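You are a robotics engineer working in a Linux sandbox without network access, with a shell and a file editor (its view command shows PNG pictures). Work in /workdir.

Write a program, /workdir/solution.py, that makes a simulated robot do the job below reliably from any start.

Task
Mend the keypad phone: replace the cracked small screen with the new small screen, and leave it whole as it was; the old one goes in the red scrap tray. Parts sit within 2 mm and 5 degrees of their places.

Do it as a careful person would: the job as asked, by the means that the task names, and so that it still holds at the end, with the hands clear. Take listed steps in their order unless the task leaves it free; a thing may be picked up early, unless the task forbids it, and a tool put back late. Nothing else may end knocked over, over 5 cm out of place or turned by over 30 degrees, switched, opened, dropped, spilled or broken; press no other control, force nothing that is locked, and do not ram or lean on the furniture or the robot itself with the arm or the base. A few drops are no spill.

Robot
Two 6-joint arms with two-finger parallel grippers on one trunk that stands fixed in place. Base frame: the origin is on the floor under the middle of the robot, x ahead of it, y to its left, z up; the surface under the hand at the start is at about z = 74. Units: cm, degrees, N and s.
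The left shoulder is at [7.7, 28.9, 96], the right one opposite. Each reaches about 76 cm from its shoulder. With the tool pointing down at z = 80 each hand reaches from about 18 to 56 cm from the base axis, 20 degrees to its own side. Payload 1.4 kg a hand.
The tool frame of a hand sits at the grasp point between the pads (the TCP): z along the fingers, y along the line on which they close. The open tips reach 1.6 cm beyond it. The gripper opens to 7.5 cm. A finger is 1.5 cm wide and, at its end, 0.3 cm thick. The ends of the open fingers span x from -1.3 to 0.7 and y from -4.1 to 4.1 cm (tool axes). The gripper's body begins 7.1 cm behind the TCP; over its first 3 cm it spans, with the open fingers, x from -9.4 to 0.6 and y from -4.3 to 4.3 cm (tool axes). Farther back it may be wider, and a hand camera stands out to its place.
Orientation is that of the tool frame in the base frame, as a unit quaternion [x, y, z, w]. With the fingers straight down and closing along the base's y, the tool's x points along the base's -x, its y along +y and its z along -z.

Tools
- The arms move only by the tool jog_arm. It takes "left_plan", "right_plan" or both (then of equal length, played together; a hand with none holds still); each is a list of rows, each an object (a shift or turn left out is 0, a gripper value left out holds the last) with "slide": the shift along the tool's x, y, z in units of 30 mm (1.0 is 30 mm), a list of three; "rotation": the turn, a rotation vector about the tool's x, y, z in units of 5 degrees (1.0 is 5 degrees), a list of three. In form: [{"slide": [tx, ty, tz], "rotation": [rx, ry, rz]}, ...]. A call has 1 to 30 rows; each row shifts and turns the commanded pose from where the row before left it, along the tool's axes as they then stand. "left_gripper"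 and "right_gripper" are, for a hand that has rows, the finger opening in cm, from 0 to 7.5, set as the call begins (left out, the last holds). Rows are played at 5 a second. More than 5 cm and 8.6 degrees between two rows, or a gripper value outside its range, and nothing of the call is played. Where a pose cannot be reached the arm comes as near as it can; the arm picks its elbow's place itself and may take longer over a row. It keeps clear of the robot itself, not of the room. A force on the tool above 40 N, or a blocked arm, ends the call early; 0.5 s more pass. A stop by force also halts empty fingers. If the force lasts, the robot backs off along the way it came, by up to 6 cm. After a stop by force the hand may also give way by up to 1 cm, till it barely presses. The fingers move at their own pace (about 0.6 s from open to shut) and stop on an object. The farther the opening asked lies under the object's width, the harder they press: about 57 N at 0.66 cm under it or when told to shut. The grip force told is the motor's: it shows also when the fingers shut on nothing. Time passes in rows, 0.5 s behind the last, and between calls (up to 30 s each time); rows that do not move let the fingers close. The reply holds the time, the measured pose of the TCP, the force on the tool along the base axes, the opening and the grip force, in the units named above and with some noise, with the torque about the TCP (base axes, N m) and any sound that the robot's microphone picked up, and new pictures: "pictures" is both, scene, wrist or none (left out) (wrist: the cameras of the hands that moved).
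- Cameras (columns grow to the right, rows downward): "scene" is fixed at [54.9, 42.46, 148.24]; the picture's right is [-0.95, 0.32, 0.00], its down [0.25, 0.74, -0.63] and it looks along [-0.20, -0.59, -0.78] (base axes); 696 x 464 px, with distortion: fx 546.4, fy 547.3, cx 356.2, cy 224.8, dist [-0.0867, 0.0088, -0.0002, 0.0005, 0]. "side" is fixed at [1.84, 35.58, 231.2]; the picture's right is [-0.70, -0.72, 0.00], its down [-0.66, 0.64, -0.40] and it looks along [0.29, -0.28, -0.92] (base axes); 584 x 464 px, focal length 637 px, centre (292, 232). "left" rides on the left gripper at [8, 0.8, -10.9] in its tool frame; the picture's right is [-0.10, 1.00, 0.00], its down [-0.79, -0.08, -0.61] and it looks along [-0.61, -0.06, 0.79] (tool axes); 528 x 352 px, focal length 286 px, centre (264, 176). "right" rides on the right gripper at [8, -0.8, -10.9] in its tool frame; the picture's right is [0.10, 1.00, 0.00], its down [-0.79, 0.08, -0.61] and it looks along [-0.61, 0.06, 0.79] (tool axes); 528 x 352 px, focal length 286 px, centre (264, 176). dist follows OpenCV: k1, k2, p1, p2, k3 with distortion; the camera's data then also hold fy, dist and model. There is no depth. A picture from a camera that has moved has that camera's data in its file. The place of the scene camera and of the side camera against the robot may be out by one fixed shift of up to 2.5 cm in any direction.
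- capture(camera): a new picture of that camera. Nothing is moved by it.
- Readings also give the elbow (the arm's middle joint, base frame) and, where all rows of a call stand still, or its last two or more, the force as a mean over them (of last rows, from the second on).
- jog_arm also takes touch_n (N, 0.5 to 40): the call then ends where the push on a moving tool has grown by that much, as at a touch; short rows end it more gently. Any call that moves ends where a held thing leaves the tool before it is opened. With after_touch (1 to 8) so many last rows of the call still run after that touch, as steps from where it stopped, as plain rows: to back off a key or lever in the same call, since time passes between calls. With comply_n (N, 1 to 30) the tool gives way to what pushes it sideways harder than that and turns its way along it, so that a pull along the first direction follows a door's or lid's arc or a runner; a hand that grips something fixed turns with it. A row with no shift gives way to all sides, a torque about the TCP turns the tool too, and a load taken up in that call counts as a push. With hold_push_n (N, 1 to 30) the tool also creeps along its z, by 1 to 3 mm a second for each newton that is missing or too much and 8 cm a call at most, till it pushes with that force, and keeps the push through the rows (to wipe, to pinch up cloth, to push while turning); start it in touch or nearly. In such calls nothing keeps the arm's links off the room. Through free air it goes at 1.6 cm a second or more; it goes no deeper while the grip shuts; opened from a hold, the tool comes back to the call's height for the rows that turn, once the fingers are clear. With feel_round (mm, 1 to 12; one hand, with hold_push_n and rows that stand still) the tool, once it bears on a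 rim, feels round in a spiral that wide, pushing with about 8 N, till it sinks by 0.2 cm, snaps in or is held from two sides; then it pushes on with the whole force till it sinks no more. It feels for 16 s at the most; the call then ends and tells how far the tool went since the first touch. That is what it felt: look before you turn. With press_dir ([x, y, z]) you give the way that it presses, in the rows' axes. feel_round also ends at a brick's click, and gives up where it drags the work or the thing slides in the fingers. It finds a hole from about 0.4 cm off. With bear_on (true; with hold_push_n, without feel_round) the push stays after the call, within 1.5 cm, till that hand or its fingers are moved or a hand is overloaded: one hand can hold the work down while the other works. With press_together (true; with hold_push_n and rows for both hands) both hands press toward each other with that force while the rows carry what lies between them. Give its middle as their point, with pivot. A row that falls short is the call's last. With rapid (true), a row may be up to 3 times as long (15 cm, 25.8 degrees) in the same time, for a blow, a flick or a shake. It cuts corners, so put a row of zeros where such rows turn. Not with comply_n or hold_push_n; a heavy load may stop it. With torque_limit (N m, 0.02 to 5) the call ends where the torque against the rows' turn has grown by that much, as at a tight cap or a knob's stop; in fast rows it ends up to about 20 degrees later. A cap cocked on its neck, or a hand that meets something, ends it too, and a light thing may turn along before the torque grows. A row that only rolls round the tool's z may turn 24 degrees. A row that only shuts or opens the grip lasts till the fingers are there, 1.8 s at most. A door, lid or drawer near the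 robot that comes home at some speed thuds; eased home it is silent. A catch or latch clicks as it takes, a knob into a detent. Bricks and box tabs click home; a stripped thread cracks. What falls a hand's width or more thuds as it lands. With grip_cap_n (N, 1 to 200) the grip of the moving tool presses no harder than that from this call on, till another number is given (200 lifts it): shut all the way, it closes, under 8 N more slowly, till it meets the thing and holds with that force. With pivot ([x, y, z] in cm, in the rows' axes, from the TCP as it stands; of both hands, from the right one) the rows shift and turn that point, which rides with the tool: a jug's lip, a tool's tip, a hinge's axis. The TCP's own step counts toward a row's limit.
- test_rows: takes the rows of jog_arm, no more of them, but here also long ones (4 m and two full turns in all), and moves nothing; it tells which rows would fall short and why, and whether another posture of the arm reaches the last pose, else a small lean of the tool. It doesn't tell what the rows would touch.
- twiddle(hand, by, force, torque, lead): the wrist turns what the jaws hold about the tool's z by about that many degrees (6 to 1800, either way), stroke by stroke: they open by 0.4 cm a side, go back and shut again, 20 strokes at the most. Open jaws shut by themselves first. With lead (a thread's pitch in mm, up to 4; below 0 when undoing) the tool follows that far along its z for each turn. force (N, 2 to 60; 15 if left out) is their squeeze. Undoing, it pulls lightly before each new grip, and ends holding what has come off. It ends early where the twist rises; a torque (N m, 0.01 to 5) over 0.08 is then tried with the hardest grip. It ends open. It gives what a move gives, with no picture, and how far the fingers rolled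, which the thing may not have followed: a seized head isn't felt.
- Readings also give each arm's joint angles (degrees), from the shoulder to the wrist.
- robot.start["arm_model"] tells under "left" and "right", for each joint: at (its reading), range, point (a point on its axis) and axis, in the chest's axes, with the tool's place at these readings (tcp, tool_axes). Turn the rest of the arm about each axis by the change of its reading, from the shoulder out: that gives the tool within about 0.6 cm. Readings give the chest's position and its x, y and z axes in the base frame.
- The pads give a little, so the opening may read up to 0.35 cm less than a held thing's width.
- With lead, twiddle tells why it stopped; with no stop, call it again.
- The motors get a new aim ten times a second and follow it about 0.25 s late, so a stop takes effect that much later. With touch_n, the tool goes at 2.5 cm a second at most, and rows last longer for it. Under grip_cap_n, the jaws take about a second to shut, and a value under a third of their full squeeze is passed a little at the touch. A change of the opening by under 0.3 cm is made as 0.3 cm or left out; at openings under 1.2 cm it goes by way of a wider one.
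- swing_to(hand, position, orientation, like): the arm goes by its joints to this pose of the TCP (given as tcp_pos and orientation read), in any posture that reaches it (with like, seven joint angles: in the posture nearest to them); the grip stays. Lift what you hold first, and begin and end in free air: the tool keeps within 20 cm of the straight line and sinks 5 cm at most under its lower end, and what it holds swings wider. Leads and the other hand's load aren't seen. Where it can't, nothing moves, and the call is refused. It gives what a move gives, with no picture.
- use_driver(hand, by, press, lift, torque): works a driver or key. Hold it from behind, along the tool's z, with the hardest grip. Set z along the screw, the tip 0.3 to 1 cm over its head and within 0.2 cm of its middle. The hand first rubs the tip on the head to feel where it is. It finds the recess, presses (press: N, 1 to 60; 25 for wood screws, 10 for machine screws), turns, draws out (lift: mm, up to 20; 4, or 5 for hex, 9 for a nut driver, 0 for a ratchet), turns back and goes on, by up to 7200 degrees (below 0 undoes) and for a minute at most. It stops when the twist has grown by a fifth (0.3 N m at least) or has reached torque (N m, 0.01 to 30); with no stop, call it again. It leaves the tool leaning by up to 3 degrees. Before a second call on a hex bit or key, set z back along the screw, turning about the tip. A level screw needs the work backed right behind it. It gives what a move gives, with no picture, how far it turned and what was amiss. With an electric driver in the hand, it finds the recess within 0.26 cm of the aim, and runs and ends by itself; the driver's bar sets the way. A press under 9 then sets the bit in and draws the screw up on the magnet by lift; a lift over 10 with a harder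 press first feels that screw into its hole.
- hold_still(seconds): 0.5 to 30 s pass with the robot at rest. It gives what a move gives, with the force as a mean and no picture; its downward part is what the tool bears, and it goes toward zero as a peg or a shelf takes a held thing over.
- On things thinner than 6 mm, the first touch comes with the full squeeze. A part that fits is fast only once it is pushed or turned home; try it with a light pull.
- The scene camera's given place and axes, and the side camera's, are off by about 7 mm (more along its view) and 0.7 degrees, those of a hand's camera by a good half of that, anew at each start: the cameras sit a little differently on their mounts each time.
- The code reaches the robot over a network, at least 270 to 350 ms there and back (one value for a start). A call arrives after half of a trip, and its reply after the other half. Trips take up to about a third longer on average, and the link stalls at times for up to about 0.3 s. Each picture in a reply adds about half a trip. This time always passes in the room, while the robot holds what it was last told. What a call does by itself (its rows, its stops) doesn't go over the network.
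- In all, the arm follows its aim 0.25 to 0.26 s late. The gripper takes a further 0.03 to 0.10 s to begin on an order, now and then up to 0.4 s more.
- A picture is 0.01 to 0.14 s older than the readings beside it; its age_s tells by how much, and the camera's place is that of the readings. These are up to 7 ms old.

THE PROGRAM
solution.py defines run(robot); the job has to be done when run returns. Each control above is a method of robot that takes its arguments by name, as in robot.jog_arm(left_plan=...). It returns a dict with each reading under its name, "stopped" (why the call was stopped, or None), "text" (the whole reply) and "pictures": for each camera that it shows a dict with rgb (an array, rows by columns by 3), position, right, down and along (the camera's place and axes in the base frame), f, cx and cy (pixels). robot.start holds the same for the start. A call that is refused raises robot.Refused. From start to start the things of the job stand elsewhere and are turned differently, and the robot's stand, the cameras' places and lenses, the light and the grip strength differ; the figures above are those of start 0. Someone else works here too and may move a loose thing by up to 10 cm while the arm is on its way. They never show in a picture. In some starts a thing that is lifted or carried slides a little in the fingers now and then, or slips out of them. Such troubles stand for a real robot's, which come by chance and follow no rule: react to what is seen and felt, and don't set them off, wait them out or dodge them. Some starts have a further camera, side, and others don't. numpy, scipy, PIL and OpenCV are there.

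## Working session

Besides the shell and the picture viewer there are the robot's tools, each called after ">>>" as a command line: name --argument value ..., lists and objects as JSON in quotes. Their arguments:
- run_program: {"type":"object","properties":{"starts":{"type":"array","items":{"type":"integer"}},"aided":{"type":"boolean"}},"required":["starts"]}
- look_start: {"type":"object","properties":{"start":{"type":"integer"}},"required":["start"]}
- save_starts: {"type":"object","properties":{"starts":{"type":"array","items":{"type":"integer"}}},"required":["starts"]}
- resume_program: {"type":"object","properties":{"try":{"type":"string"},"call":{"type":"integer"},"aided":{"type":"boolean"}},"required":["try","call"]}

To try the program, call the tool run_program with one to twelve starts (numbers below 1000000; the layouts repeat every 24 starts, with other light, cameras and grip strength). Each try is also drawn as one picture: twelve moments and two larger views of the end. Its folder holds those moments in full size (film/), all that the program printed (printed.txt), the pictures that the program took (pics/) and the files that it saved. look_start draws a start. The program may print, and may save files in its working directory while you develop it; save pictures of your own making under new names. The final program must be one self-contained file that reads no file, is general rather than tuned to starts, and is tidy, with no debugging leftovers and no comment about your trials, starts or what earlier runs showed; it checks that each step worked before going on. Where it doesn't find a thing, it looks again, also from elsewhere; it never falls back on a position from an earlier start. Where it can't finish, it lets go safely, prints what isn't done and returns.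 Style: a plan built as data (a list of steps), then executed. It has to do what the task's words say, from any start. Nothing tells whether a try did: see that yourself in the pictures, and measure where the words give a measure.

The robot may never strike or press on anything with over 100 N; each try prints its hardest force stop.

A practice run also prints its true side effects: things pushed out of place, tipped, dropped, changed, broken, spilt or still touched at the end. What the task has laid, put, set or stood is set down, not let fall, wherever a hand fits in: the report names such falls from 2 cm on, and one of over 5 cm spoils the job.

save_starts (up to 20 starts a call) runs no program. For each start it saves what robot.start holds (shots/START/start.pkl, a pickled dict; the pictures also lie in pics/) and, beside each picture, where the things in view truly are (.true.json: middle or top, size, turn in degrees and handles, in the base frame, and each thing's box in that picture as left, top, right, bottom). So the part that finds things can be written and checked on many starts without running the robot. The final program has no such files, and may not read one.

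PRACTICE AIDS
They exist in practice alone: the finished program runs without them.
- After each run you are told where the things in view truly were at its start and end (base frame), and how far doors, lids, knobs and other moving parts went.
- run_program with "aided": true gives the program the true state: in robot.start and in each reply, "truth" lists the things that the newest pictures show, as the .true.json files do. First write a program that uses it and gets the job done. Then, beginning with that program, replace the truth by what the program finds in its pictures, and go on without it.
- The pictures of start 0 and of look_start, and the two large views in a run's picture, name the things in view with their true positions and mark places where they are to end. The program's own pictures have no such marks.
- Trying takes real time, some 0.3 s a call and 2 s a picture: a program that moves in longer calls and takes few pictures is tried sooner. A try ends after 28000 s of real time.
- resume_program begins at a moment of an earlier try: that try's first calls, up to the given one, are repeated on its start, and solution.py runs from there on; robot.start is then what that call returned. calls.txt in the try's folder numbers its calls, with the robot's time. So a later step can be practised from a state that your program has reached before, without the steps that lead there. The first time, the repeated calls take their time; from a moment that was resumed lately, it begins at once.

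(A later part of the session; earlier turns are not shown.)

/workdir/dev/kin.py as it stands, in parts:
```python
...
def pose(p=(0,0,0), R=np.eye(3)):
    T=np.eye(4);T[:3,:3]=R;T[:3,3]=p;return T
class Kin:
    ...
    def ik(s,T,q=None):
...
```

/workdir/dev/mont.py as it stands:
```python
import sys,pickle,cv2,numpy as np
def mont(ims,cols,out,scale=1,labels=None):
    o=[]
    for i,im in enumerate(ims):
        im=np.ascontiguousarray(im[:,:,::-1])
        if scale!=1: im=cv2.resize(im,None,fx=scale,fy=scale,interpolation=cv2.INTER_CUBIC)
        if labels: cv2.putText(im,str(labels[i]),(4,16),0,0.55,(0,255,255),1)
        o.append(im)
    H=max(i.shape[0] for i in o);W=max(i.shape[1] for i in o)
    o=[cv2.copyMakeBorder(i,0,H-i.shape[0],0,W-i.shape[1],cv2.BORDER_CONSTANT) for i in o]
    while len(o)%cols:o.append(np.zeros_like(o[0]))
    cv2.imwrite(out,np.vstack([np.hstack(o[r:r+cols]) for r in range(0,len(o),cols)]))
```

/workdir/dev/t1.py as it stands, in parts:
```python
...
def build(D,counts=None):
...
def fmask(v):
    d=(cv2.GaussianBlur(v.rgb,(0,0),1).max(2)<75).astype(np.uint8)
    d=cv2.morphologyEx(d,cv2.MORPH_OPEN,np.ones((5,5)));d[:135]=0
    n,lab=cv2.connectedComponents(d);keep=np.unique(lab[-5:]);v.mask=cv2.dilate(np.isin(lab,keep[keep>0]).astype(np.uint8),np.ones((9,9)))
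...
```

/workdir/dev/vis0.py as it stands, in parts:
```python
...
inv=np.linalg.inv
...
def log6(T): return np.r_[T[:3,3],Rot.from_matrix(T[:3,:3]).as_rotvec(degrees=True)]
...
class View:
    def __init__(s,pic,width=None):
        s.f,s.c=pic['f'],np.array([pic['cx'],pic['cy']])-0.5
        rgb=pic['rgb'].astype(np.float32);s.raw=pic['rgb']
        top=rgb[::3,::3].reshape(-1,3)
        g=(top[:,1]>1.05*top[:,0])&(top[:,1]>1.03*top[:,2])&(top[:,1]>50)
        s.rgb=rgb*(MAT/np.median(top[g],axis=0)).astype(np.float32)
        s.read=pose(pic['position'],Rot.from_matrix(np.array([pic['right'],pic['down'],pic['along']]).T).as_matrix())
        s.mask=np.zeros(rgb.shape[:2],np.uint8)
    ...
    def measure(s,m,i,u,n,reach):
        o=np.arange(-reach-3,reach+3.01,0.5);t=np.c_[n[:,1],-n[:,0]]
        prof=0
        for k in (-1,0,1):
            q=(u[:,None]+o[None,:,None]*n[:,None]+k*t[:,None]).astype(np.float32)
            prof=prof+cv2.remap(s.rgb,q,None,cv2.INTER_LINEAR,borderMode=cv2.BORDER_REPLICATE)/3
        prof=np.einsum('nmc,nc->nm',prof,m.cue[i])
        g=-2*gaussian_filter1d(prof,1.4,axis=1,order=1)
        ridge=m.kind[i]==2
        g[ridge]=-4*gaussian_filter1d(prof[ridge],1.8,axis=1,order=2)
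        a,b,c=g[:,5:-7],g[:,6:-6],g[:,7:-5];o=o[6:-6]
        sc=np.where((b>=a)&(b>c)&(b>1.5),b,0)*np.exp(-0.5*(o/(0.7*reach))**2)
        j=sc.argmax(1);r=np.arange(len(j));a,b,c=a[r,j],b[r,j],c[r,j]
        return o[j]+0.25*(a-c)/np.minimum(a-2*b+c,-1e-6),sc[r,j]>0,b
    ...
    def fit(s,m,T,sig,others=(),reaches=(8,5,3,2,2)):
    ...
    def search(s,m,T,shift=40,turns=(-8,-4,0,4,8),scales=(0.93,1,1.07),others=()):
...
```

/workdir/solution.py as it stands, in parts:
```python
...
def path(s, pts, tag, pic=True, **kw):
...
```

```bash
cd /workdir && cat > dev/t5.py <<'E'
from t1 import *
L=pickle.load(open('runs/005_start1/log.pkl','rb'))
D=pickle.load(open('dev/D2.pkl','rb'))
s0=pickle.load(open('shots/1/start.pkl','rb'));K=Kin(s0,'left')
m=build(D);W=pose([51,4,74])
tip=np.array([0.6,0,1.6,1])
M=None;E=None;res={}
for l in L[1:]:
    r=l['r'];v=View(r['pictures']['left']);fmask(v)
    Tt=pose(r['left_tcp_pos'],Rot.from_quat(r['left_orientation']).as_matrix())
    if M is None:M=inv(Tt)@v.read
    if E is None:
        sc,T=v.search(m,inv(v.read)@W);T,H,q=v.fit(m,T,[2,2,2,4,4,4],reaches=(10,8,6,4,3,2))
    else:
        sc,T=v.search(m,inv(v.read@E)@W,shift=10,turns=(0,),scales=(1,))
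        T,H,q=v.fit(m,T,[.5,.5,.5,2,2,2],reaches=(8,6,4,3,2))
    C=W@inv(T);E=inv(v.read)@C
    cmd=pose(l['cp'],l['cR']);rd=v.read@inv(M);tr=C@inv(M)
    qc,qr,qt=K.ik(cmd),K.ik(rd),K.ik(tr)
    res.setdefault(l['tag'],[]).append(((tr-cmd)@tip)[:3])
    print('%-3s'%l['tag'],'%.2f'%q,'rd-cmd',((rd-cmd)@tip)[:3],'tr-rd',((tr-rd)@tip)[:3],'qr-qc',qr-qc,'j1 %.2f'%(qt-qr)[0])
for k in res:print(k,np.mean(res[k],0),np.std(res[k],0))
print(qt-qr,log6(tr@inv(rd))[3:])
E
time python3 dev/t5.py
```

```text
hi  0.92 rd-cmd [-0.05 -0.02  0.13] tr-rd [-0.52  0.1  -0.19] qr-qc [-0.1  -0.33  0.33 -0.15 -0.45 -0.32] j1 0.39
low 0.97 rd-cmd [-0.13  0.02 -0.05] tr-rd [-0.63 -0.07 -0.35] qr-qc [-0.07 -0.2   0.48 -0.22 -0.41 -0.18] j1 0.55
S1  0.97 rd-cmd [-0.07 -0.04  0.08] tr-rd [-0.48  0.16 -0.32] qr-qc [-0.01 -0.12  0.03  0.08 -0.35 -0.37] j1 0.22
S1  0.96 rd-cmd [-0.08 -0.09 -0.02] tr-rd [-0.47  0.17 -0.34] qr-qc [ 0.04 -0.    0.04 -0.02 -0.32 -0.29] j1 0.23
S1  0.96 rd-cmd [-0.14 -0.02  0.1 ] tr-rd [-0.48  0.17 -0.31] qr-qc [ 0.01 -0.25  0.2   0.11 -0.32 -0.34] j1 0.25
S1  0.96 rd-cmd [-0.11  0.15 -0.11] tr-rd [-0.46  0.18 -0.34] qr-qc [-0.15 -0.31  0.81 -0.48 -0.3  -0.45] j1 0.19
S1  0.98 rd-cmd [-0.06 -0.01 -0.03] tr-rd [-0.53  0.1  -0.31] qr-qc [-0.06 -0.05  0.16 -0.1  -0.37 -0.34] j1 0.33
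S1  0.97 rd-cmd [-0.05 -0.07 -0.07] tr-rd [-0.49  0.16 -0.33] qr-qc [ 0.01  0.1  -0.05 -0.01 -0.32 -0.32] j1 0.21
S1  0.97 rd-cmd [-0.1   0.08 -0.08] tr-rd [-0.51  0.11 -0.3 ] qr-qc [-0.11 -0.28  0.72 -0.46 -0.35 -0.37] j1 0.31
S2  0.95 rd-cmd [-0.12 -0.03 -0.01] tr-rd [-0.48  0.17 -0.31] qr-qc [ 0.01 -0.16  0.29 -0.11 -0.32 -0.31] j1 0.20
S2  0.96 rd-cmd [-0.1  -0.02 -0.11] tr-rd [-0.52  0.12 -0.36] qr-qc [-0.   -0.08  0.38 -0.28 -0.32 -0.32] j1 0.34
S2  0.98 rd-cmd [-0.07  0.05 -0.08] tr-rd [-0.59 -0.05 -0.3 ] qr-qc [-0.09 -0.12  0.39 -0.24 -0.27 -0.23] j1 0.49
S2  0.97 rd-cmd [-0.02  0.03 -0.01] tr-rd [-0.53  0.06 -0.31] qr-qc [-0.1  -0.1   0.21 -0.15 -0.32 -0.32] j1 0.33
S2  0.98 rd-cmd [-0.06  0.04 -0.18] tr-rd [-0.57  0.04 -0.31] qr-qc [-0.09  0.12  0.16 -0.15 -0.31 -0.32] j1 0.40
S2  0.97 rd-cmd [-0.19  0.01 -0.1 ] tr-rd [-0.55  0.08 -0.3 ] qr-qc [ 0.02 -0.36  0.89 -0.53 -0.28 -0.22] j1 0.36
S2  0.97 rd-cmd [-0.17 -0.04 -0.03] tr-rd [-0.47  0.16 -0.34] qr-qc [ 0.05 -0.31  0.65 -0.35 -0.32 -0.29] j1 0.24
S3  0.97 rd-cmd [ 0.01 -0.03 -0.12] tr-rd [-0.55  0.05 -0.34] qr-qc [-0.05  0.    0.27 -0.42 -0.28 -0.27] j1 0.35
S3  0.97 rd-cmd [-0.1  -0.01 -0.22] tr-rd [-0.52  0.1  -0.37] qr-qc [-0.    0.08  0.34 -0.3  -0.27 -0.29] j1 0.30
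S3  0.98 rd-cmd [-0.08  0.06 -0.33] tr-rd [-0.57  0.09 -0.36] qr-qc [-0.08  0.12  0.51 -0.52 -0.27 -0.35] j1 0.33
S3  0.98 rd-cmd [-0.09 -0.07 -0.29] tr-rd [-0.52  0.13 -0.37] qr-qc [ 0.05  0.19  0.29 -0.41 -0.23 -0.21] j1 0.32
S3  0.95 rd-cmd [ 0.02  0.01 -0.16] tr-rd [-0.54  0.08 -0.37] qr-qc [-0.1   0.15  0.1  -0.28 -0.29 -0.3 ] j1 0.37
S3  0.98 rd-cmd [-0.13  0.04 -0.38] tr-rd [-0.54  0.09 -0.4 ] qr-qc [-0.03  0.13  0.6  -0.55 -0.26 -0.31] j1 0.32
S3  0.95 rd-cmd [-0.06 -0.01 -0.25] tr-rd [-0.56  0.08 -0.33] qr-qc [-0.02  0.22  0.14 -0.23 -0.24 -0.28] j1 0.38
S4  0.97 rd-cmd [ 0.03 -0.01 -0.28] tr-rd [-0.61  0.02 -0.39] qr-qc [-0.06  0.24  0.21 -0.49 -0.22 -0.23] j1 0.41
S4  0.96 rd-cmd [-0.12  0.02 -0.27] tr-rd [-0.61 -0.05 -0.41] qr-qc [-0.01  0.13  0.34 -0.26 -0.19 -0.13] j1 0.55
S4  0.97 rd-cmd [-0.07 -0.   -0.28] tr-rd [-0.57  0.04 -0.41] qr-qc [-0.02  0.13  0.38 -0.45 -0.22 -0.24] j1 0.39
S4  0.97 rd-cmd [-0.18 -0.02 -0.26] tr-rd [-0.61 -0.   -0.38] qr-qc [ 0.07  0.02  0.52 -0.34 -0.18 -0.09] j1 0.47
S4  0.97 rd-cmd [ 0.03  0.01 -0.22] tr-rd [-0.58 -0.03 -0.34] qr-qc [-0.07  0.04  0.44 -0.64 -0.2  -0.24] j1 0.48
S4  0.97 rd-cmd [-0.06 -0.   -0.06] tr-rd [-0.58  0.01 -0.35] qr-qc [-0.02 -0.31  0.75 -0.62 -0.2  -0.19] j1 0.41
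S4  0.99 rd-cmd [ 0.07 -0.02 -0.07] tr-rd [-0.59  0.   -0.34] qr-qc [-0.08  0.03  0.12 -0.36 -0.22 -0.25] j1 0.48
S5  0.98 rd-cmd [-0.07  0.02 -0.24] tr-rd [-0.58  0.02 -0.37] qr-qc [-0.03  0.1   0.34 -0.34 -0.2  -0.21] j1 0.41
S5  0.95 rd-cmd [ 0.01 -0.05 -0.08] tr-rd [-0.53  0.1  -0.34] qr-qc [-0.01 -0.06  0.32 -0.46 -0.23 -0.31] j1 0.34
S5  0.96 rd-cmd [-0.1   0.06 -0.18] tr-rd [-0.58 -0.03 -0.36] qr-qc [-0.04 -0.15  0.7  -0.52 -0.16 -0.17] j1 0.46
S5  0.97 rd-cmd [ 0.03 -0.02 -0.22] tr-rd [-0.58 -0.03 -0.32] qr-qc [-0.04  0.07  0.41 -0.65 -0.16 -0.22] j1 0.50
S5  0.98 rd-cmd [-0.02  0.1  -0.37] tr-rd [-0.58  0.02 -0.37] qr-qc [-0.13  0.3   0.26 -0.39 -0.21 -0.31] j1 0.44
S5  0.96 rd-cmd [-0.13  0.16 -0.14] tr-rd [-0.56  0.05 -0.35] qr-qc [-0.12 -0.41  1.1  -0.71 -0.2  -0.34] j1 0.41
S5  0.96 rd-cmd [-0.02  0.08 -0.24] tr-rd [-0.6  -0.01 -0.37] qr-qc [-0.1  -0.03  0.63 -0.64 -0.15 -0.27] j1 0.46
S6  0.97 rd-cmd [-0.09  0.18 -0.3 ] tr-rd [-0.54  0.1  -0.39] qr-qc [-0.17 -0.28  1.23 -0.99 -0.25 -0.45] j1 0.33
S6  0.97 rd-cmd [-0.15  0.19 -0.43] tr-rd [-0.54  0.12 -0.38] qr-qc [-0.13  0.01  0.95 -0.73 -0.21 -0.44] j1 0.32
S6  0.96 rd-cmd [-0.1   0.22 -0.29] tr-rd [-0.56  0.08 -0.36] qr-qc [-0.19 -0.07  0.77 -0.53 -0.21 -0.46] j1 0.32
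S6  0.97 rd-cmd [-0.08  0.04 -0.25] tr-rd [-0.5   0.14 -0.34] qr-qc [-0.03 -0.26  1.07 -0.99 -0.2  -0.38] j1 0.27
S6  0.99 rd-cmd [-0.2   0.21 -0.4 ] tr-rd [-0.55  0.11 -0.41] qr-qc [-0.13 -0.13  1.14 -0.76 -0.23 -0.41] j1 0.32
S6  0.97 rd-cmd [ 0.02  0.21 -0.24] tr-rd [-0.59  0.06 -0.32] qr-qc [-0.26 -0.19  0.92 -0.86 -0.24 -0.48] j1 0.39
S6  0.97 rd-cmd [-0.04  0.15 -0.06] tr-rd [-0.51  0.12 -0.34] qr-qc [-0.17 -0.38  0.86 -0.62 -0.24 -0.46] j1 0.28
S7  0.97 rd-cmd [ 0.01  0.11 -0.18] tr-rd [-0.52  0.13 -0.34] qr-qc [-0.16  0.05  0.3  -0.34 -0.25 -0.49] j1 0.28
S7  0.95 rd-cmd [ 0.01  0.13 -0.1 ] tr-rd [-0.53  0.12 -0.32] qr-qc [-0.18 -0.02  0.25 -0.22 -0.24 -0.47] j1 0.30
S7  0.97 rd-cmd [ 0.    0.12 -0.05] tr-rd [-0.54  0.13 -0.33] qr-qc [-0.16 -0.07  0.24 -0.17 -0.23 -0.45] j1 0.30
S7  0.97 rd-cmd [-0.04  0.06 -0.06] tr-rd [-0.5   0.18 -0.31] qr-qc [-0.09 -0.07  0.24 -0.15 -0.24 -0.4 ] j1 0.25
S7  0.98 rd-cmd [-0.25  0.1  -0.25] tr-rd [-0.49  0.18 -0.34] qr-qc [-0.01 -0.29  1.09 -0.61 -0.24 -0.33] j1 0.21
hi [-0.57  0.08 -0.06] [0. 0. 0.]
low [-0.76 -0.05 -0.4 ] [0. 0. 0.]
S1 [-0.58  0.15 -0.34] [0.03 0.08 0.08]
S2 [-0.63  0.09 -0.4 ] [0.05 0.04 0.06]
S3 [-0.6   0.09 -0.61] [0.05 0.04 0.1 ]
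S4 [-0.64 -0.01 -0.58] [0.09 0.02 0.12]
S5 [-0.62  0.06 -0.56] [0.06 0.07 0.1 ]
S6 [-0.63  0.27 -0.65] [0.07 0.04 0.14]
S7 [-0.57  0.25 -0.45] [0.09 0.01 0.09]
[ 0.21 -1.63  3.98 -2.77  0.52  1.03] [-0.19 -0.62  0.92]
real	0m3.014s
user	0m2.877s
sys	0m0.224s
```

```bash
mkdir -p /workdir/src && cd /workdir && cat > src/a_geom.py <<'E'
import cv2
import numpy as np
from numpy.linalg import inv, norm
from scipy.ndimage import gaussian_filter1d
from scipy.spatial.transform import Rotation

# ---------------------------------------------------------------- geometry (cm, degrees)


def turn(axis, degrees):
    return Rotation.from_euler(axis, degrees, degrees=True).as_matrix()


def pose(p=(0, 0, 0), R=np.eye(3)):
    T = np.eye(4)
    T[:3, :3], T[:3, 3] = R, p
    return T


def flat(x, y, z, yaw=0.0):
    """A level pose."""
    return pose((x, y, z), turn("z", yaw))


def up(height):
    return pose((0, 0, height))


def yaw_of(T):
    return np.degrees(np.arctan2(T[1, 0], T[0, 0]))


def levelled(T, z):
    return flat(T[0, 3], T[1, 3], z, yaw_of(T))


def apply(T, points):
    return points @ T[:3, :3].T + T[:3, 3]


def to_pose(v):
    """The pose of a shift and a rotation vector."""
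    return pose(v[:3], Rotation.from_rotvec(v[3:], degrees=True).as_matrix())


def to_vector(T):
    return np.r_[T[:3, 3], Rotation.from_matrix(T[:3, :3]).as_rotvec(degrees=True)]


def spread(*sigmas):
    return np.diag(np.square(sigmas))


class Chain:
    """Forward and inverse kinematics of one arm, from the robot's own arm model."""

    def __init__(self, start, side):
        model = start["arm_model"][side]
        used = norm(model["axis"], axis=1) > 0.5
        chest = pose(start["chest position"], Rotation.from_matrix(np.transpose(start["chest axes"])).as_matrix())
        axes = np.array(model["axis"])[used] @ chest[:3, :3].T
        self.axes = axes / norm(axes, axis=1, keepdims=True)
        self.points = apply(chest, np.array(model["point"])[used])
        self.home, self.limits = np.array(model["at"])[used], np.array(model["range"])[used]
        self.tool = chest @ pose(model["tcp"], Rotation.from_matrix(np.transpose(model["tool_axes"])).as_matrix())

    def forward(self, q, about=None):
        """The tool pose, and the joints' effect on the point `about` (the TCP if left out)."""
        T, axes, points = np.eye(4), [], []
        turns = Rotation.from_rotvec(self.axes * (q - self.home)[:, None], degrees=True).as_matrix()
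        for axis, point, R in zip(self.axes, self.points, turns):
            axes.append(T[:3, :3] @ axis)
            points.append(apply(T, point))
            T = T @ pose(point - R @ point, R)
        T = T @ self.tool
        arms = (T[:3, 3] if about is None else about) - np.array(points)
        return T, np.vstack([np.radians(np.cross(axes, arms)).T, np.transpose(axes)])

    def inverse(self, goal, q):
        """Joint angles for a tool pose, found from q on; None if there are none."""
        for _ in range(50):
            T, J = self.forward(q)
            error = np.r_[goal[:3, 3] - T[:3, 3], to_vector(goal @ inv(T))[3:]]
            if np.abs(error).max() < 1e-3:
                return q
            step = np.linalg.solve(J.T @ J + 1e-5 * np.eye(6), J.T @ error)
            q = q + step * min(1.0, 15 / np.abs(step).max())
            q[2] = max(q[2], 16.0)
        return None


E
cat > src/b_vision.py <<'E'
# ---------------------------------------------------------------- fitting outline models to pictures

MAT = np.array([115.0, 145.0, 125.0])
LIGHT = np.array([1.0, 1.0, 1.0]) / 3
BLUE = np.array([-0.5, -0.5, 1.0])
YELLOW = np.array([0.5, 0.3, -0.8])
GREEN = np.array([-0.6, 1.0, -0.4])
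RED = np.array([1.0, -0.5, -0.5])
DARK = -LIGHT
MARK, TOP, FOOT, GROOVE = range(4)


class Model:
    """A thing as boxes that hide what lies behind them, and edges at which a colour cue drops."""

    def __init__(self, pitch=0.2):
        self.pitch, self.boxes, self.rows = pitch, np.zeros((0, 2, 3)), np.zeros((0, 16))

    def line(self, a, b, outward, cue, kind=MARK, bevel=0.0):
        a, b = np.array(a, float), np.array(b, float)
        count = self.count(norm(b - a))
        shared = np.r_[(b - a) / norm(b - a), outward, cue, kind, bevel, len(self.boxes) - 1, self.rows[:, 15].max(initial=-1) + 1]
        rows = [np.r_[a + (b - a) * (k + 0.5) / count, shared] for k in range(count)]
        self.rows = np.vstack([self.rows, rows])
        self.at, self.along, self.outward, self.cue = np.split(self.rows[:, :12], 4, axis=1)
        self.kind, self.bevel = self.rows[:, 12], self.rows[:, 13]
        self.owner, self.edge = self.rows[:, 14].astype(int), self.rows[:, 15].astype(int)
        return self

    def count(self, length):
        return max(2, round(length / self.pitch))

    def rect(self, xs, ys, z, cue, sides="nfrl", corner=0.15, kind=MARK, bevel=0.0):
        """The near, far, right and left edges of a level rectangle."""
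        (x0, x1), (y0, y1), b, c = xs, ys, bevel, corner
        ends = {"n": ((x0 + b, y0 + c), (x0 + b, y1 - c), (-1, 0, 0)), "f": ((x1 - b, y0 + c), (x1 - b, y1 - c), (1, 0, 0)),
                "r": ((x0 + c, y0 + b), (x1 - c, y0 + b), (0, -1, 0)), "l": ((x0 + c, y1 - b), (x1 - c, y1 - b), (0, 1, 0))}
        for side in sides:
            start, end, outward = ends[side]
            self.line((*start, z - b), (*end, z - b), outward, cue, kind, b)
        return self

    def box(self, xs, ys, zs, cue=None, top="nfrl", foot="nfrl", corner=0.15, bevel=0.0):
        """A box; with a cue, its top and foot edges count wherever they form its outline."""
        self.boxes = np.vstack([self.boxes, [np.transpose([xs, ys, zs])]])
        if cue is not None:
            self.rect(xs, ys, zs[1], cue, top, corner, TOP, bevel).rect(xs, ys, zs[0], cue, foot, corner, FOOT)
        return self

    def outline(self, eye):
        """Edge points as seen from the eye, their outward normals, and which of them form an edge."""
        normal = np.cross(self.along, self.at - eye)
        normal *= (np.sign((normal * self.outward).sum(1)) / norm(normal, axis=1))[:, None]
        facing = ((eye - self.at) * self.outward).sum(1) > 0
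        return self.at + normal * self.bevel[:, None], normal, self.kind != np.where(facing, TOP, FOOT)

    def hides(self, eye, points, owner=None):
        rays = points - eye + 1e-9
        spans = (self.boxes[None] - eye) / rays[:, None, None, :]
        enter, leave = spans.min(2).max(2), spans.max(2).min(2)
        hit = (enter < leave) & (leave > 0) & (enter < 1 - 0.12 / norm(rays, axis=1, keepdims=True))
        if owner is not None:
            hit &= owner[:, None] != np.arange(len(self.boxes))
        return hit.any(1)


class View:
    """One picture, colour-balanced on the bench mat. Poses here are in the camera's frame."""

    def __init__(self, picture):
        rgb = picture["rgb"].astype(np.float32)
        r, g, b = np.moveaxis(rgb, 2, 0)
        mat = (g > 1.05 * r) & (g > 1.03 * b) & (g > 50)
        self.rgb = rgb * (MAT / np.median(rgb[mat], axis=0)).astype(np.float32) if mat.mean() > 0.02 else rgb
        self.f, self.centre = picture["f"], np.array([picture["cx"], picture["cy"]]) - 0.5
        axes = np.transpose([picture["right"], picture["down"], picture["along"]])
        self.stated = pose(picture["position"], Rotation.from_matrix(axes).as_matrix())
        self.masked = np.zeros(rgb.shape[:2], np.uint8)

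    def pixels(self, points):
        return points[..., :2] / points[..., 2:] * self.f + self.centre

    def edges(self, model, T, others=()):
        """The model's edge points in plain sight: indices, places, pixels and pixel normals."""
        eye = inv(T)[:3, 3]
        points, normal, used = model.outline(eye)
        seen = apply(T, points)
        px = self.pixels(seen)
        i = np.flatnonzero(used & (seen[:, 2] > 3) & (px > 4).all(1) & (px < np.array(self.masked.shape[::-1]) - 5).all(1))
        free = self.masked[tuple(px[i, ::-1].round().astype(int).T)] == 0
        for aside in (-2.5, 2.5):
            near = points[i] + normal[i] * aside * seen[i, 2:] / self.f
            free &= ~model.hides(eye, near, model.owner[i])
            for other, To in others:
                free &= ~other.hides(inv(To)[:3, 3], apply(inv(To) @ T, near))
        i = i[free]
        along = self.pixels(apply(T, points[i] + 0.01 * model.along[i])) - px[i]
        across = np.c_[-along[:, 1], along[:, 0]] / norm(along, axis=1, keepdims=True)
        across *= np.sign(((self.pixels(apply(T, points[i] + 0.01 * normal[i])) - px[i]) * across).sum(1))[:, None]
        return i, points[i], px[i], across

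    def offsets(self, model, i, px, across, reach):
        """How far along each normal the picture has its edge, and whether it has one."""
        steps = np.arange(-reach - 3, reach + 3.01, 0.5)
        grid = px[:, None] + steps[None, :, None] * across[:, None]
        along = np.c_[across[:, 1], -across[:, 0]][:, None]
        colours = sum(cv2.remap(self.rgb, (grid + k * along).astype(np.float32), None, cv2.INTER_LINEAR,
                                borderMode=cv2.BORDER_REPLICATE) for k in (-1, 0, 1)) / 3
        profile = np.einsum("nmc,nc->nm", colours, model.cue[i])
        drop = np.where((model.kind[i] == GROOVE)[:, None], -4 * gaussian_filter1d(profile, 1.8, axis=1, order=2),
                        -2 * gaussian_filter1d(profile, 1.4, axis=1, order=1))
        a, b, c, steps = drop[:, 5:-7], drop[:, 6:-6], drop[:, 7:-5], steps[6:-6]
        merit = np.where((b >= a) & (b > c) & (b > 1.5), b, 0) * np.exp(-(steps / reach) ** 2)
        best = np.arange(len(i)), merit.argmax(1)
        a, b, c = a[best], b[best], c[best]
        return steps[best[1]] + 0.25 * (a - c) / np.minimum(a - 2 * b + c, -1e-6), merit[best] > 0

    def slopes(self, T, points, across):
        """Pixel motion along the normals for a small move of the model in its own axes."""
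        seen = apply(T, points)
        shift = np.c_[across, -(across * seen[:, :2]).sum(1) / seen[:, 2]] * (self.f / seen[:, 2:]) @ T[:3, :3]
        return np.c_[shift, np.radians(np.cross(points, shift))]

    def refine(self, model, T, expected, doubt, others=(), reaches=(6, 4, 3, 2, 2)):
        """Pull the model from T onto the picture's edges: pose, its covariance, share of edges met."""
        prior = inv(doubt)
        for reach in reaches:
            i, points, px, across = self.edges(model, T, others)
            if len(i) < 12:
                return expected, doubt, 0.0
            offset, found = self.offsets(model, i, px, across, reach)
            goal = (px * across).sum(1) + offset
            for k in range(5):
                miss = goal - (self.pixels(apply(T, points)) * across).sum(1)
                J = self.slopes(T, points, across)
                weighted = J.T * (found / (1 + (miss / max(0.7, 0.8 * reach * 0.7 ** k)) ** 2) ** 2)
                H = weighted @ J + prior
                T = T @ to_pose(np.linalg.solve(H, weighted @ miss - prior @ to_vector(inv(expected) @ T)))
        self.last = dict(i=i, u=px, n=across, d=offset, ok=found, r=miss)
        return T, inv(H), (found & (np.abs(miss) < 0.8)).mean()

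    def scan(self, model, T, shift, turns=(0,), scales=(1,), others=()):
        """The pose near T whose edges lie best on the picture's, by sliding them over it."""
        smooth = cv2.GaussianBlur(self.rgb, (0, 0), 1.8)
        slope = np.dstack([cv2.Sobel(smooth, -1, 1, 0), cv2.Sobel(smooth, -1, 0, 1)]) / 8 * (self.masked == 0)[..., None]
        slope = np.pad(slope, ((shift, shift), (shift, shift), (0, 0)))
        best, result = 0.0, T
        for angle in turns:
            for scale in scales:
                guess = T @ flat(0, 0, 0, angle)
                guess[:3, 3] *= scale
                i, _, px, across = self.edges(model, guess, others)
                some = np.flatnonzero(model.kind[i] != GROOVE)[::2]
                if len(some) < 8:
                    continue
                score = sum(np.clip(-slope[y:y + 2 * shift + 1:2, x:x + 2 * shift + 1:2] @ np.outer(n, cue).ravel() / 4, -0.3, 1)
                            for (x, y), n, cue in zip(px[some].round().astype(int), across[some], model.cue[i[some]])) / len(some)
                if score.max() > best:
                    y, x = np.unravel_index(score.argmax(), score.shape)
                    ray = np.r_[(px.mean(0) - self.centre) / self.f, 1]
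                    swing = Rotation.align_vectors([ray + np.r_[2 * x - shift, 2 * y - shift, 0] / self.f], [ray])[0]
                    best, result = score.max(), pose(R=swing.as_matrix()) @ guess
        return result


def fingers(width):
    """The outline of both fingers at this opening, in the tool's frame."""
    model = Model(pitch=0.1)
    for side in (-1, 1):
        corners = (np.array(FINGER) + [0, width / 2, 0]) * [1, side, 1]
        outwards = (0, side, 0), (0, side, 0), (1, 0, 0), (0, -side, 0), (0, -side, 0)
        for a, b, outward, spare in zip(corners, corners[1:], outwards, (0.08, 0.1, 0.4, 0.18, 0.05)):
            model.line(a + spare * (b - a), b - spare * (b - a), outward, DARK)
    return model


FINGER = [(0.513, 1.359, -2.6), (0.513, 0.739, -1.124), (0.513, 0.261, 1.543),
          (0.513, -0.012, 1.543), (-0.779, -0.015, 1.543), (-3.767, 0.107, -2.0)]


E
cat > src/c_hand.py <<'E'
# ---------------------------------------------------------------- one arm with its camera

PITCH = 20.0
# The "tip" frame lies between the fingertips' lowest corners. It is level, with x ahead, when the
# tool leans outward by PITCH, which is what lets the arms reach the phone with a bent elbow.
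TIP = pose((FINGER[3][0], 0, FINGER[3][2]), (turn("y", -PITCH) @ np.diag([-1.0, 1.0, -1.0])).T)


class Hand:
    """Moves a hand by true poses: the joint readings are corrected by what its camera sees."""

    def __init__(self, robot, side):
        self.robot, self.side, self.chain = robot, side, Chain(robot.start, side)
        self.q = self.chain.home
        self.errors, self.doubt = np.zeros(6), spread(0.7, 2, 3, 3, 1.2, 1.2)
        self.note(robot.start)
        self.command = self.read
        view = View(robot.start["pictures"][side])
        self.stated_mount = self.mount = inv(self.read) @ view.stated

    def note(self, reply):
        side = self.side
        self.reply, self.width, self.force = reply, reply[side + "_width"], np.array(reply[side + "_force"])
        self.read = pose(reply[side + "_tcp_pos"], Rotation.from_quat(reply[side + "_orientation"]).as_matrix())
        q = self.chain.inverse(self.read, self.q)
        if q is not None:
            travel = np.abs(q - self.q)
            self.doubt = self.doubt + spread(*(np.minimum(travel, [0.12, 0.04, 0.04, 0.04, 0.06, 0.06]) + 0.01 * travel + 0.01))
            self.q = q

    def tool(self):
        return self.chain.forward(self.q + self.errors)[0]

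    def tip(self):
        return self.tool() @ TIP

    def camera(self):
        return self.tool() @ self.mount

    def reading_for(self, tip):
        q = self.chain.inverse(tip @ inv(TIP), self.q + self.errors)
        return None if q is None else self.chain.forward(q - self.errors)[0]

    def rows_to(self, goal, step):
        shift = goal[:3, 3] - self.command[:3, 3]
        swing = to_vector(inv(self.command) @ goal)[3:]
        count = int(np.ceil(max(norm(shift) / step, norm(swing) / 6, 1e-6)))
        rows = []
        for k in range(count):
            axes = self.command[:3, :3] @ Rotation.from_rotvec(swing * k / count, degrees=True).as_matrix()
            rows.append({"slide": list(axes.T @ shift / count / 3), "rotation": list(swing / count / 5)})
        self.command = goal
        return rows

    def play(self, rows, grip=None, look=False, **options):
        if grip is not None:
            options[self.side + "_gripper"] = float(grip)
        for first in range(0, len(rows), 30):
            if look and first + 30 >= len(rows):
                options["pictures"] = "wrist"
            self.note(self.robot.jog_arm(**{self.side + "_plan": rows[first:first + 30]}, **options))
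            if self.reply["stopped"] or "out of reach" in self.reply["text"]:
                self.command = self.read
                break
        return self.view() if look else None

    def go(self, *tips, step=2.0, **options):
        rows = []
        for tip in tips:
            rows += self.rows_to(self.reading_for(tip), step)
        return self.play(rows, **options)

    def wait(self, rows=1, **options):
        return self.play([{"slide": [0, 0, 0]}] * rows, **options)

    def view(self):
        picture = self.reply["pictures"].get(self.side) or self.robot.capture(camera=self.side)["pictures"][self.side]
        view = View(picture)
        for side in (-1, 1):
            corners = (np.array(FINGER + [(-3.0, 0.1, -7.0), (0.5, 4.5, -7.0), (0.5, 3.2, -5.2)]) + [0, self.width / 2, 0]) * [1, side, 1]
            cv2.fillPoly(view.masked, [view.pixels(apply(inv(self.mount), corners)).round().astype(np.int32)], 1)
        view.masked[int(view.pixels(apply(inv(self.mount), np.array([0.5, 0, -5.5])))[1]):] = 1
        view.masked = cv2.dilate(view.masked, np.ones((7, 7), np.uint8))
        return view

    def calibrate(self, picture):
        """Find where the camera truly sits, from the fingers in its picture."""
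        view, model, expected = View(picture), fingers(self.width), inv(self.stated_mount)
        T = expected.copy()
        T[:3, 3] = view.scan(model, expected, 22, scales=(0.94, 0.97, 1, 1.03, 1.06))[:3, 3]
        T, _, share = view.refine(model, T, expected, spread(0.5, 0.5, 0.5, 0.15, 0.15, 0.15), reaches=(10, 8, 6, 4, 3, 2, 2))
        self.mount = inv(T)
        return share

    def sight(self, view, model, place, doubt, others=(), scan=None):
        """Fit a thing that is believed to lie at `place`; correct the joint errors and that belief."""
        camera = self.camera()
        J = self.chain.forward(self.q + self.errors, place[:3, 3])[1]
        effect = -np.vstack([place[:3, :3].T @ J[:3], place[:3, :3].T @ J[3:]])
        total = effect @ self.doubt @ effect.T + doubt
        expected = inv(camera) @ place
        T = view.scan(model, expected, *scan, others=others) if scan else expected
        T, left, share = view.refine(model, T, expected, total, others)
        if share > 0.5:
            gain = self.doubt @ effect.T @ inv(total)
            self.errors = self.errors + gain @ to_vector(inv(expected) @ T)
            self.doubt = self.doubt - gain @ (total - left) @ gain.T
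            place = self.camera() @ T
        return place, share


E
cat > dev/x0.py <<'E'
import pickle
LOG = []
np.set_printoptions(precision=2, suppress=True, linewidth=200)
class Spy:
    def __init__(s, robot): s.r = robot; s.start = robot.start; s.Refused = robot.Refused; s.tag = ''; s.hands = {}
    def __getattr__(s, name):
        def f(**kw):
            r = getattr(s.r, name)(**kw)
            LOG.append(dict(tag=s.tag, call=name, kw=kw, r=r, st={k: dict(errors=h.errors.copy(), mount=h.mount.copy(), command=h.command.copy()) for k, h in s.hands.items()}))
            extra = [t for t in r['text'].split('\n') if not t.startswith(('left_', 'right_', 'chest', 'clock', 'stops so')) and 'joints allow' not in t]
            if extra: print('   #%d' % len(LOG), extra)
            return r
        return f
def save(): pickle.dump(LOG, open('log.pkl', 'wb'))
def clamp():
    return (Model().box((-8.5, 8.5), (-4.5, 4.5), (0, 1.26), -GREEN, corner=1.0, bevel=-0.15, foot='rl')
      .box((-6.71, -5.73), (-1.78, 1.78), (1.26, 2.28), YELLOW, corner=.2).box((5.73, 6.71), (-1.78, 1.78), (1.26, 2.28), YELLOW, corner=.2)
      .box((-8.2, -6.7), (-.5, .5), (1.2, 2.2)).box((-5.6, 5.6), (-2.4, 2.4), (1.8, 2.55)))
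def cover(m):
    return (m.box((-5.6, 5.6), (-2.4, 2.4), (2.45, 3.55), BLUE, corner=.8, bevel=.1, foot='rl').rect((.916, 4.56), (-1.51, 1.51), 3.55, -BLUE)
      .rect((-4.7, -.517), (-1.564, 1.564), 3.626, LIGHT, 'flr'))
def truth(r, name):
    return [t for t in r['truth'] if t['name'] == name and 'centre' in t][0]
def show(h, W, tag):
    print('#%d' % len(LOG), tag, 'tip', to_vector(inv(W) @ h.tip()), 'rd-cmd', (h.read - h.command)[:3, 3], 'F', h.force, 'w', h.width, h.reply[h.side + '_grasp_force'],
      [(t['name'][:9], t['centre'], t['yaw'], t['tilt']) for t in h.reply.get('truth', []) if 'centre' in t and t['name'][:9] in WATCH])
WATCH = []
def servo(h, W, m, off, n=3, tag='', **kw):
    for i in range(n):
        v = h.go(W @ off, look=True, **kw)
        _, s = h.sight(v, m, W, spread(*[1e-3] * 6), scan=(8,))
        show(h, W, tag + ' %.2f' % s)
        if np.abs(to_vector(inv(W @ off) @ h.tip())[:3]).max() < 0.08: break
E
cat > dev/x1.py <<'E'
def run(robot):
    robot = Spy(robot)
    h, o = Hand(robot, 'right'), Hand(robot, 'left'); robot.hands = dict(right=h, left=o)
    try:
        print(h.calibrate(robot.start['pictures']['right']), to_vector(inv(h.stated_mount) @ h.mount))
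        o.go(flat(30, 28, 95))
        c = truth(robot.start, 'phone clamp')['centre']; W = flat(c[0], c[1], 74)
        M, C = cover(clamp()), clamp()
        v = h.go(W @ flat(-2, 0, 9), look=True)
        print(h.sight(v, M, W, spread(*[1e-3] * 6), scan=(40, (-4, 0, 4), (.93, 1, 1.07)))[1], h.errors)
        servo(h, W, M, flat(-0.4, 0, 4.6), grip=6)
        servo(h, W, M, flat(-0.4, 0, 2.8), step=.5)
        WATCH[:] = ['blue phon', 'keypad', 'steel car', 'phone cla']
        v = h.wait(7, grip=0, grip_cap_n=30, look=True); h.sight(v, M, W, spread(*[1e-3] * 6)); show(h, W, 'grip')
        for z in (3.0, 3.2, 3.4, 3.7, 4.0, 4.4, 5.0, 6.0):
            v = h.go(W @ flat(-0.4, 0, z), step=.15, look=True); show(h, W, 'lift')
    finally:
        save()
E
cat src/a_geom.py src/b_vision.py src/c_hand.py dev/x0.py dev/x1.py > solution.py
cat > dev/film.py <<'E'
import sys;sys.path.insert(0,'dev')
from mont import *
run=sys.argv[1];L=pickle.load(open(f'runs/{run}/log.pkl','rb'))
ks=[int(k) for k in sys.argv[2].split(',')] if len(sys.argv)>2 and sys.argv[2]!='all' else [i+1 for i,l in enumerate(L) if l['r'].get('pictures')]
y0,y1,x0,x1=map(int,sys.argv[3].split(',')) if len(sys.argv)>3 else (0,260,100,420)
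sc=float(sys.argv[4]) if len(sys.argv)>4 else 1.3
ims=[[p for c,p in L[k-1]['r']['pictures'].items() if c in('left','right')][0]['rgb'][y0:y1,x0:x1] for k in ks]
mont(ims,max(1,int(2000/((x1-x0)*sc))),'pics/a.png',sc,ks)
E
```

```text
(no output)
```

>>> run_program --starts '[0]' --aided true

```text
start 0: the program ran to its end; ended at 33 s after 17 calls; force stops 0; side effects: kp cover is still touched; picture: runs/006_start0/film.png
truly, at the start (base frame, cm): new small screen middle [45.9, 14.4, 75.3], turned -119.0 degrees; steel carrier middle [51.0, -6.0, 76.9], turned -90.0 degrees; keypad middle [48.4, -6.0, 77.4], turned -90.0 degrees; keypad phone body middle [51.0, -6.0, 76.3], turned -90.0 degrees; blue phone cover middle [51.0, -6.0, 77.0], turned -90.0 degrees; cracked small screen middle [53.6, -6.0, 76.8], turned -90.0 degrees; red scrap tray top [51.7, -27.1, 74.4], turned -114.0 degrees; blue parts tray middle [45.9, 14.4, 74.5], turned -119.0 degrees; red scrap tray middle [51.7, -27.1, 74.5], turned -114.0 degrees; phone clamp middle [51.0, -6.0, 75.2], turned -90.0 degrees
truly, at the end (base frame, cm): new small screen middle [45.9, 14.4, 75.3], turned -119.0 degrees; steel carrier middle [51.0, -6.0, 76.9], turned -90.0 degrees; keypad middle [48.4, -6.0, 77.4], turned -90.0 degrees; keypad phone body middle [51.0, -6.0, 76.3], turned -90.0 degrees; blue phone cover middle [51.1, -6.0, 80.0], turned -90.0 degrees; cracked small screen middle [53.6, -6.0, 76.8], turned -90.0 degrees; red scrap tray top [51.7, -27.1, 74.4], turned -114.0 degrees; phone clamp middle [51.0, -6.0, 75.2], turned -90.0 degrees; blue parts tray middle [45.9, 14.4, 74.5], turned -119.0 degrees; red scrap tray middle [51.7, -27.1, 74.5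], turned -114.0 degrees; keypad phone leaflet middle [75.8, -4.4, 87.3], turned -93.0 degrees
 w 4.72 27.6 [('steel car', [51.0, -6.0, 76.9], -90.0, 0), ('keypad', [48.4, -6.0, 77.4], -90.0, 0), ('blue phon', [51.0, -6.0, 77.0], -90.0, 0), ('phone cla', [51.0, -6.0, 75.2], -90.0, 0)]
   #10 ['heard: pop']
#10 lift tip [-0.52  0.    2.98 -0.07  0.12  0.16] rd-cmd [-0.11  0.   -0.03] F [1.5 0.8 0.1] w 4.72 27.7 [('steel car', [51.0, -6.0, 76.9], -90.0, 0), ('keypad', [48.4, -6.0, 77.4], -90.0, 0), ('blue phon', [51.0, -6.0, 77.3], -90.0, 0), ('phone cla', [51.0, -6.0, 75.2], -90.0, 0)]
#11 lift tip [-0.54  0.04  3.06 -0.09  0.23  0.27] rd-cmd [-0.13  0.04 -0.14] F [-0.2  0.8  0.2] w 4.72 27.5 [('steel car', [51.0, -6.0, 76.9], -90.0, 0), ('keypad', [48.4, -6.0, 77.4], -90.0, 0), ('blue phon', [51.0, -6.0, 77.3], -90.0, 0), ('phone cla', [51.0, -6.0, 75.2], -90.0, 0)]
#12 lift tip [-0.46 -0.03  3.29 -0.07  0.1   0.16] rd-cmd [-0.05 -0.03 -0.11] F [ 1.6  0.6 -0.7] w 4.72 27.8 [('steel car', [51.0, -6.0, 76.9], -90.0, 0), ('keypad', [48.4, -6.0, 77.4], -90.0, 0), ('blue phon', [51.1, -6.0, 77.5], -90.0, 0), ('phone cla', [51.0, -6.0, 75.2], -90.0, 0)]
#13 lift tip [-0.5  -0.03  3.54 -0.07  0.1   0.16] rd-cmd [-0.09 -0.03 -0.16] F [2.2 2.1 0.1] w 4.72 27.5 [('steel car', [51.0, -6.0, 76.9], -90.0, 0), ('keypad', [48.4, -6.0, 77.4], -90.0, 0), ('blue phon', [51.1, -6.0, 77.8], -90.0, 0), ('phone cla', [51.0, -6.0, 75.2], -90.0, 0)]
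#14 lift tip [-0.52  0.05  3.85 -0.07  0.1   0.16] rd-cmd [-0.11  0.05 -0.15] F [-0.3 -0.3 -0.8] w 4.72 27.2 [('steel car', [51.0, -6.0, 76.9], -90.0, 0), ('keypad', [48.4, -6.0, 77.4], -90.0, 0), ('blue phon', [51.1, -6.0, 78.1], -90.0, 0), ('phone cla', [51.0, -6.0, 75.2], -90.0, 0)]
#15 lift tip [-0.55  0.01  4.21 -0.19  0.1   0.14] rd-cmd [-0.15  0.01 -0.19] F [-3.5 -1.8  0. ] w 4.72 27.5 [('steel car', [51.0, -6.0, 76.9], -90.0, 0), ('keypad', [48.4, -6.0, 77.4], -90.0, 0), ('blue phon', [51.1, -6.0, 78.5], -90.0, 0), ('phone cla', [51.0, -6.0, 75.2], -90.0, 0)]
#16 lift tip [-0.48 -0.09  4.76 -0.06  0.1   0.16] rd-cmd [-0.08 -0.09 -0.24] F [ 0.9  0.8 -0.6] w 4.72 27.7 [('steel car', [51.0, -6.0, 76.9], -90.0, 0), ('keypad', [48.4, -6.0, 77.4], -90.0, 0), ('blue phon', [51.1, -6.0, 79.0], -90.0, 0), ('phone cla', [51.0, -6.0, 75.2], -90.0, 0)]
#17 lift tip [-0.33 -0.04  5.9  -0.05 -0.02  0.05] rd-cmd [ 0.07 -0.04 -0.1 ] F [3.1 2.1 0. ] w 4.72 27.3 [('steel car', [51.0, -6.0, 76.9], -90.0, 0), ('keypad', [48.4, -6.0, 77.4], -90.0, 0), ('blue phon', [51.2, -6.0, 80.1], -90.0, 0), ('phone cla', [51.0, -6.0, 75.2], -90.0, 0)]
```

```bash
cd /workdir && cut -c1-130 runs/006_start0/printed.txt | head -12; python3 dev/film.py 006_start0 2,8,9,10,14,17 0,220,110,400 2.2
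```

```text
0.9827586206896551 [ 0.63 -0.44 -0.19 -0.02 -0.02 -0.1 ]
1.0 [-1.42  2.17 -3.13  4.14 -2.01 -1.93]
#3  0.99 tip [-0.67 -0.07  4.63 -0.21  0.35  0.11] rd-cmd [-0.28 -0.05 -0.06] F [-0.8 -0.8 -0.6] w 5.98 0.0 []
#4  1.00 tip [-0.61  0.01  4.55 -0.22  0.38  0.14] rd-cmd [-0.18 -0.01 -0.04] F [-1.8 -0.9 -0.4] w 5.98 0.1 []
#5  1.00 tip [-0.55  0.05  4.63 -0.11  0.28  0.17] rd-cmd [-0.12  0.01  0.04] F [-0.7 -0.8  0.5] w 5.98 0.1 []
#6  0.99 tip [-0.59  0.03  3.   -0.12  0.28  0.13] rd-cmd [-0.15  0.02  0.14] F [-1.2  0.4  1.2] w 5.98 0.1 []
#7  1.00 tip [-0.59  0.03  2.93 -0.19  0.3   0.12] rd-cmd [-0.12 -0.05  0.12] F [ 0.5 -0.8  0.8] w 5.98 0.1 []
#8  1.00 tip [-0.52 -0.    2.9  -0.17  0.3   0.15] rd-cmd [-0.09 -0.04  0.11] F [-1.4 -0.9 -0.1] w 5.98 0.0 []
#9 grip tip [-0.55 -0.01  2.76 -0.18  0.23  0.14] rd-cmd [-0.11 -0.03 -0.  ] F [1.7 1.6 0.3] w 4.72 27.6 [('steel car', [51.0, -6.
   #10 ['heard: pop']
#10 lift tip [-0.52  0.    2.98 -0.07  0.12  0.16] rd-cmd [-0.11  0.   -0.03] F [1.5 0.8 0.1] w 4.72 27.7 [('steel car', [51.0, -6
#11 lift tip [-0.54  0.04  3.06 -0.09  0.23  0.27] rd-cmd [-0.13  0.04 -0.14] F [-0.2  0.8  0.2] w 4.72 27.5 [('steel car', [51.0,
```

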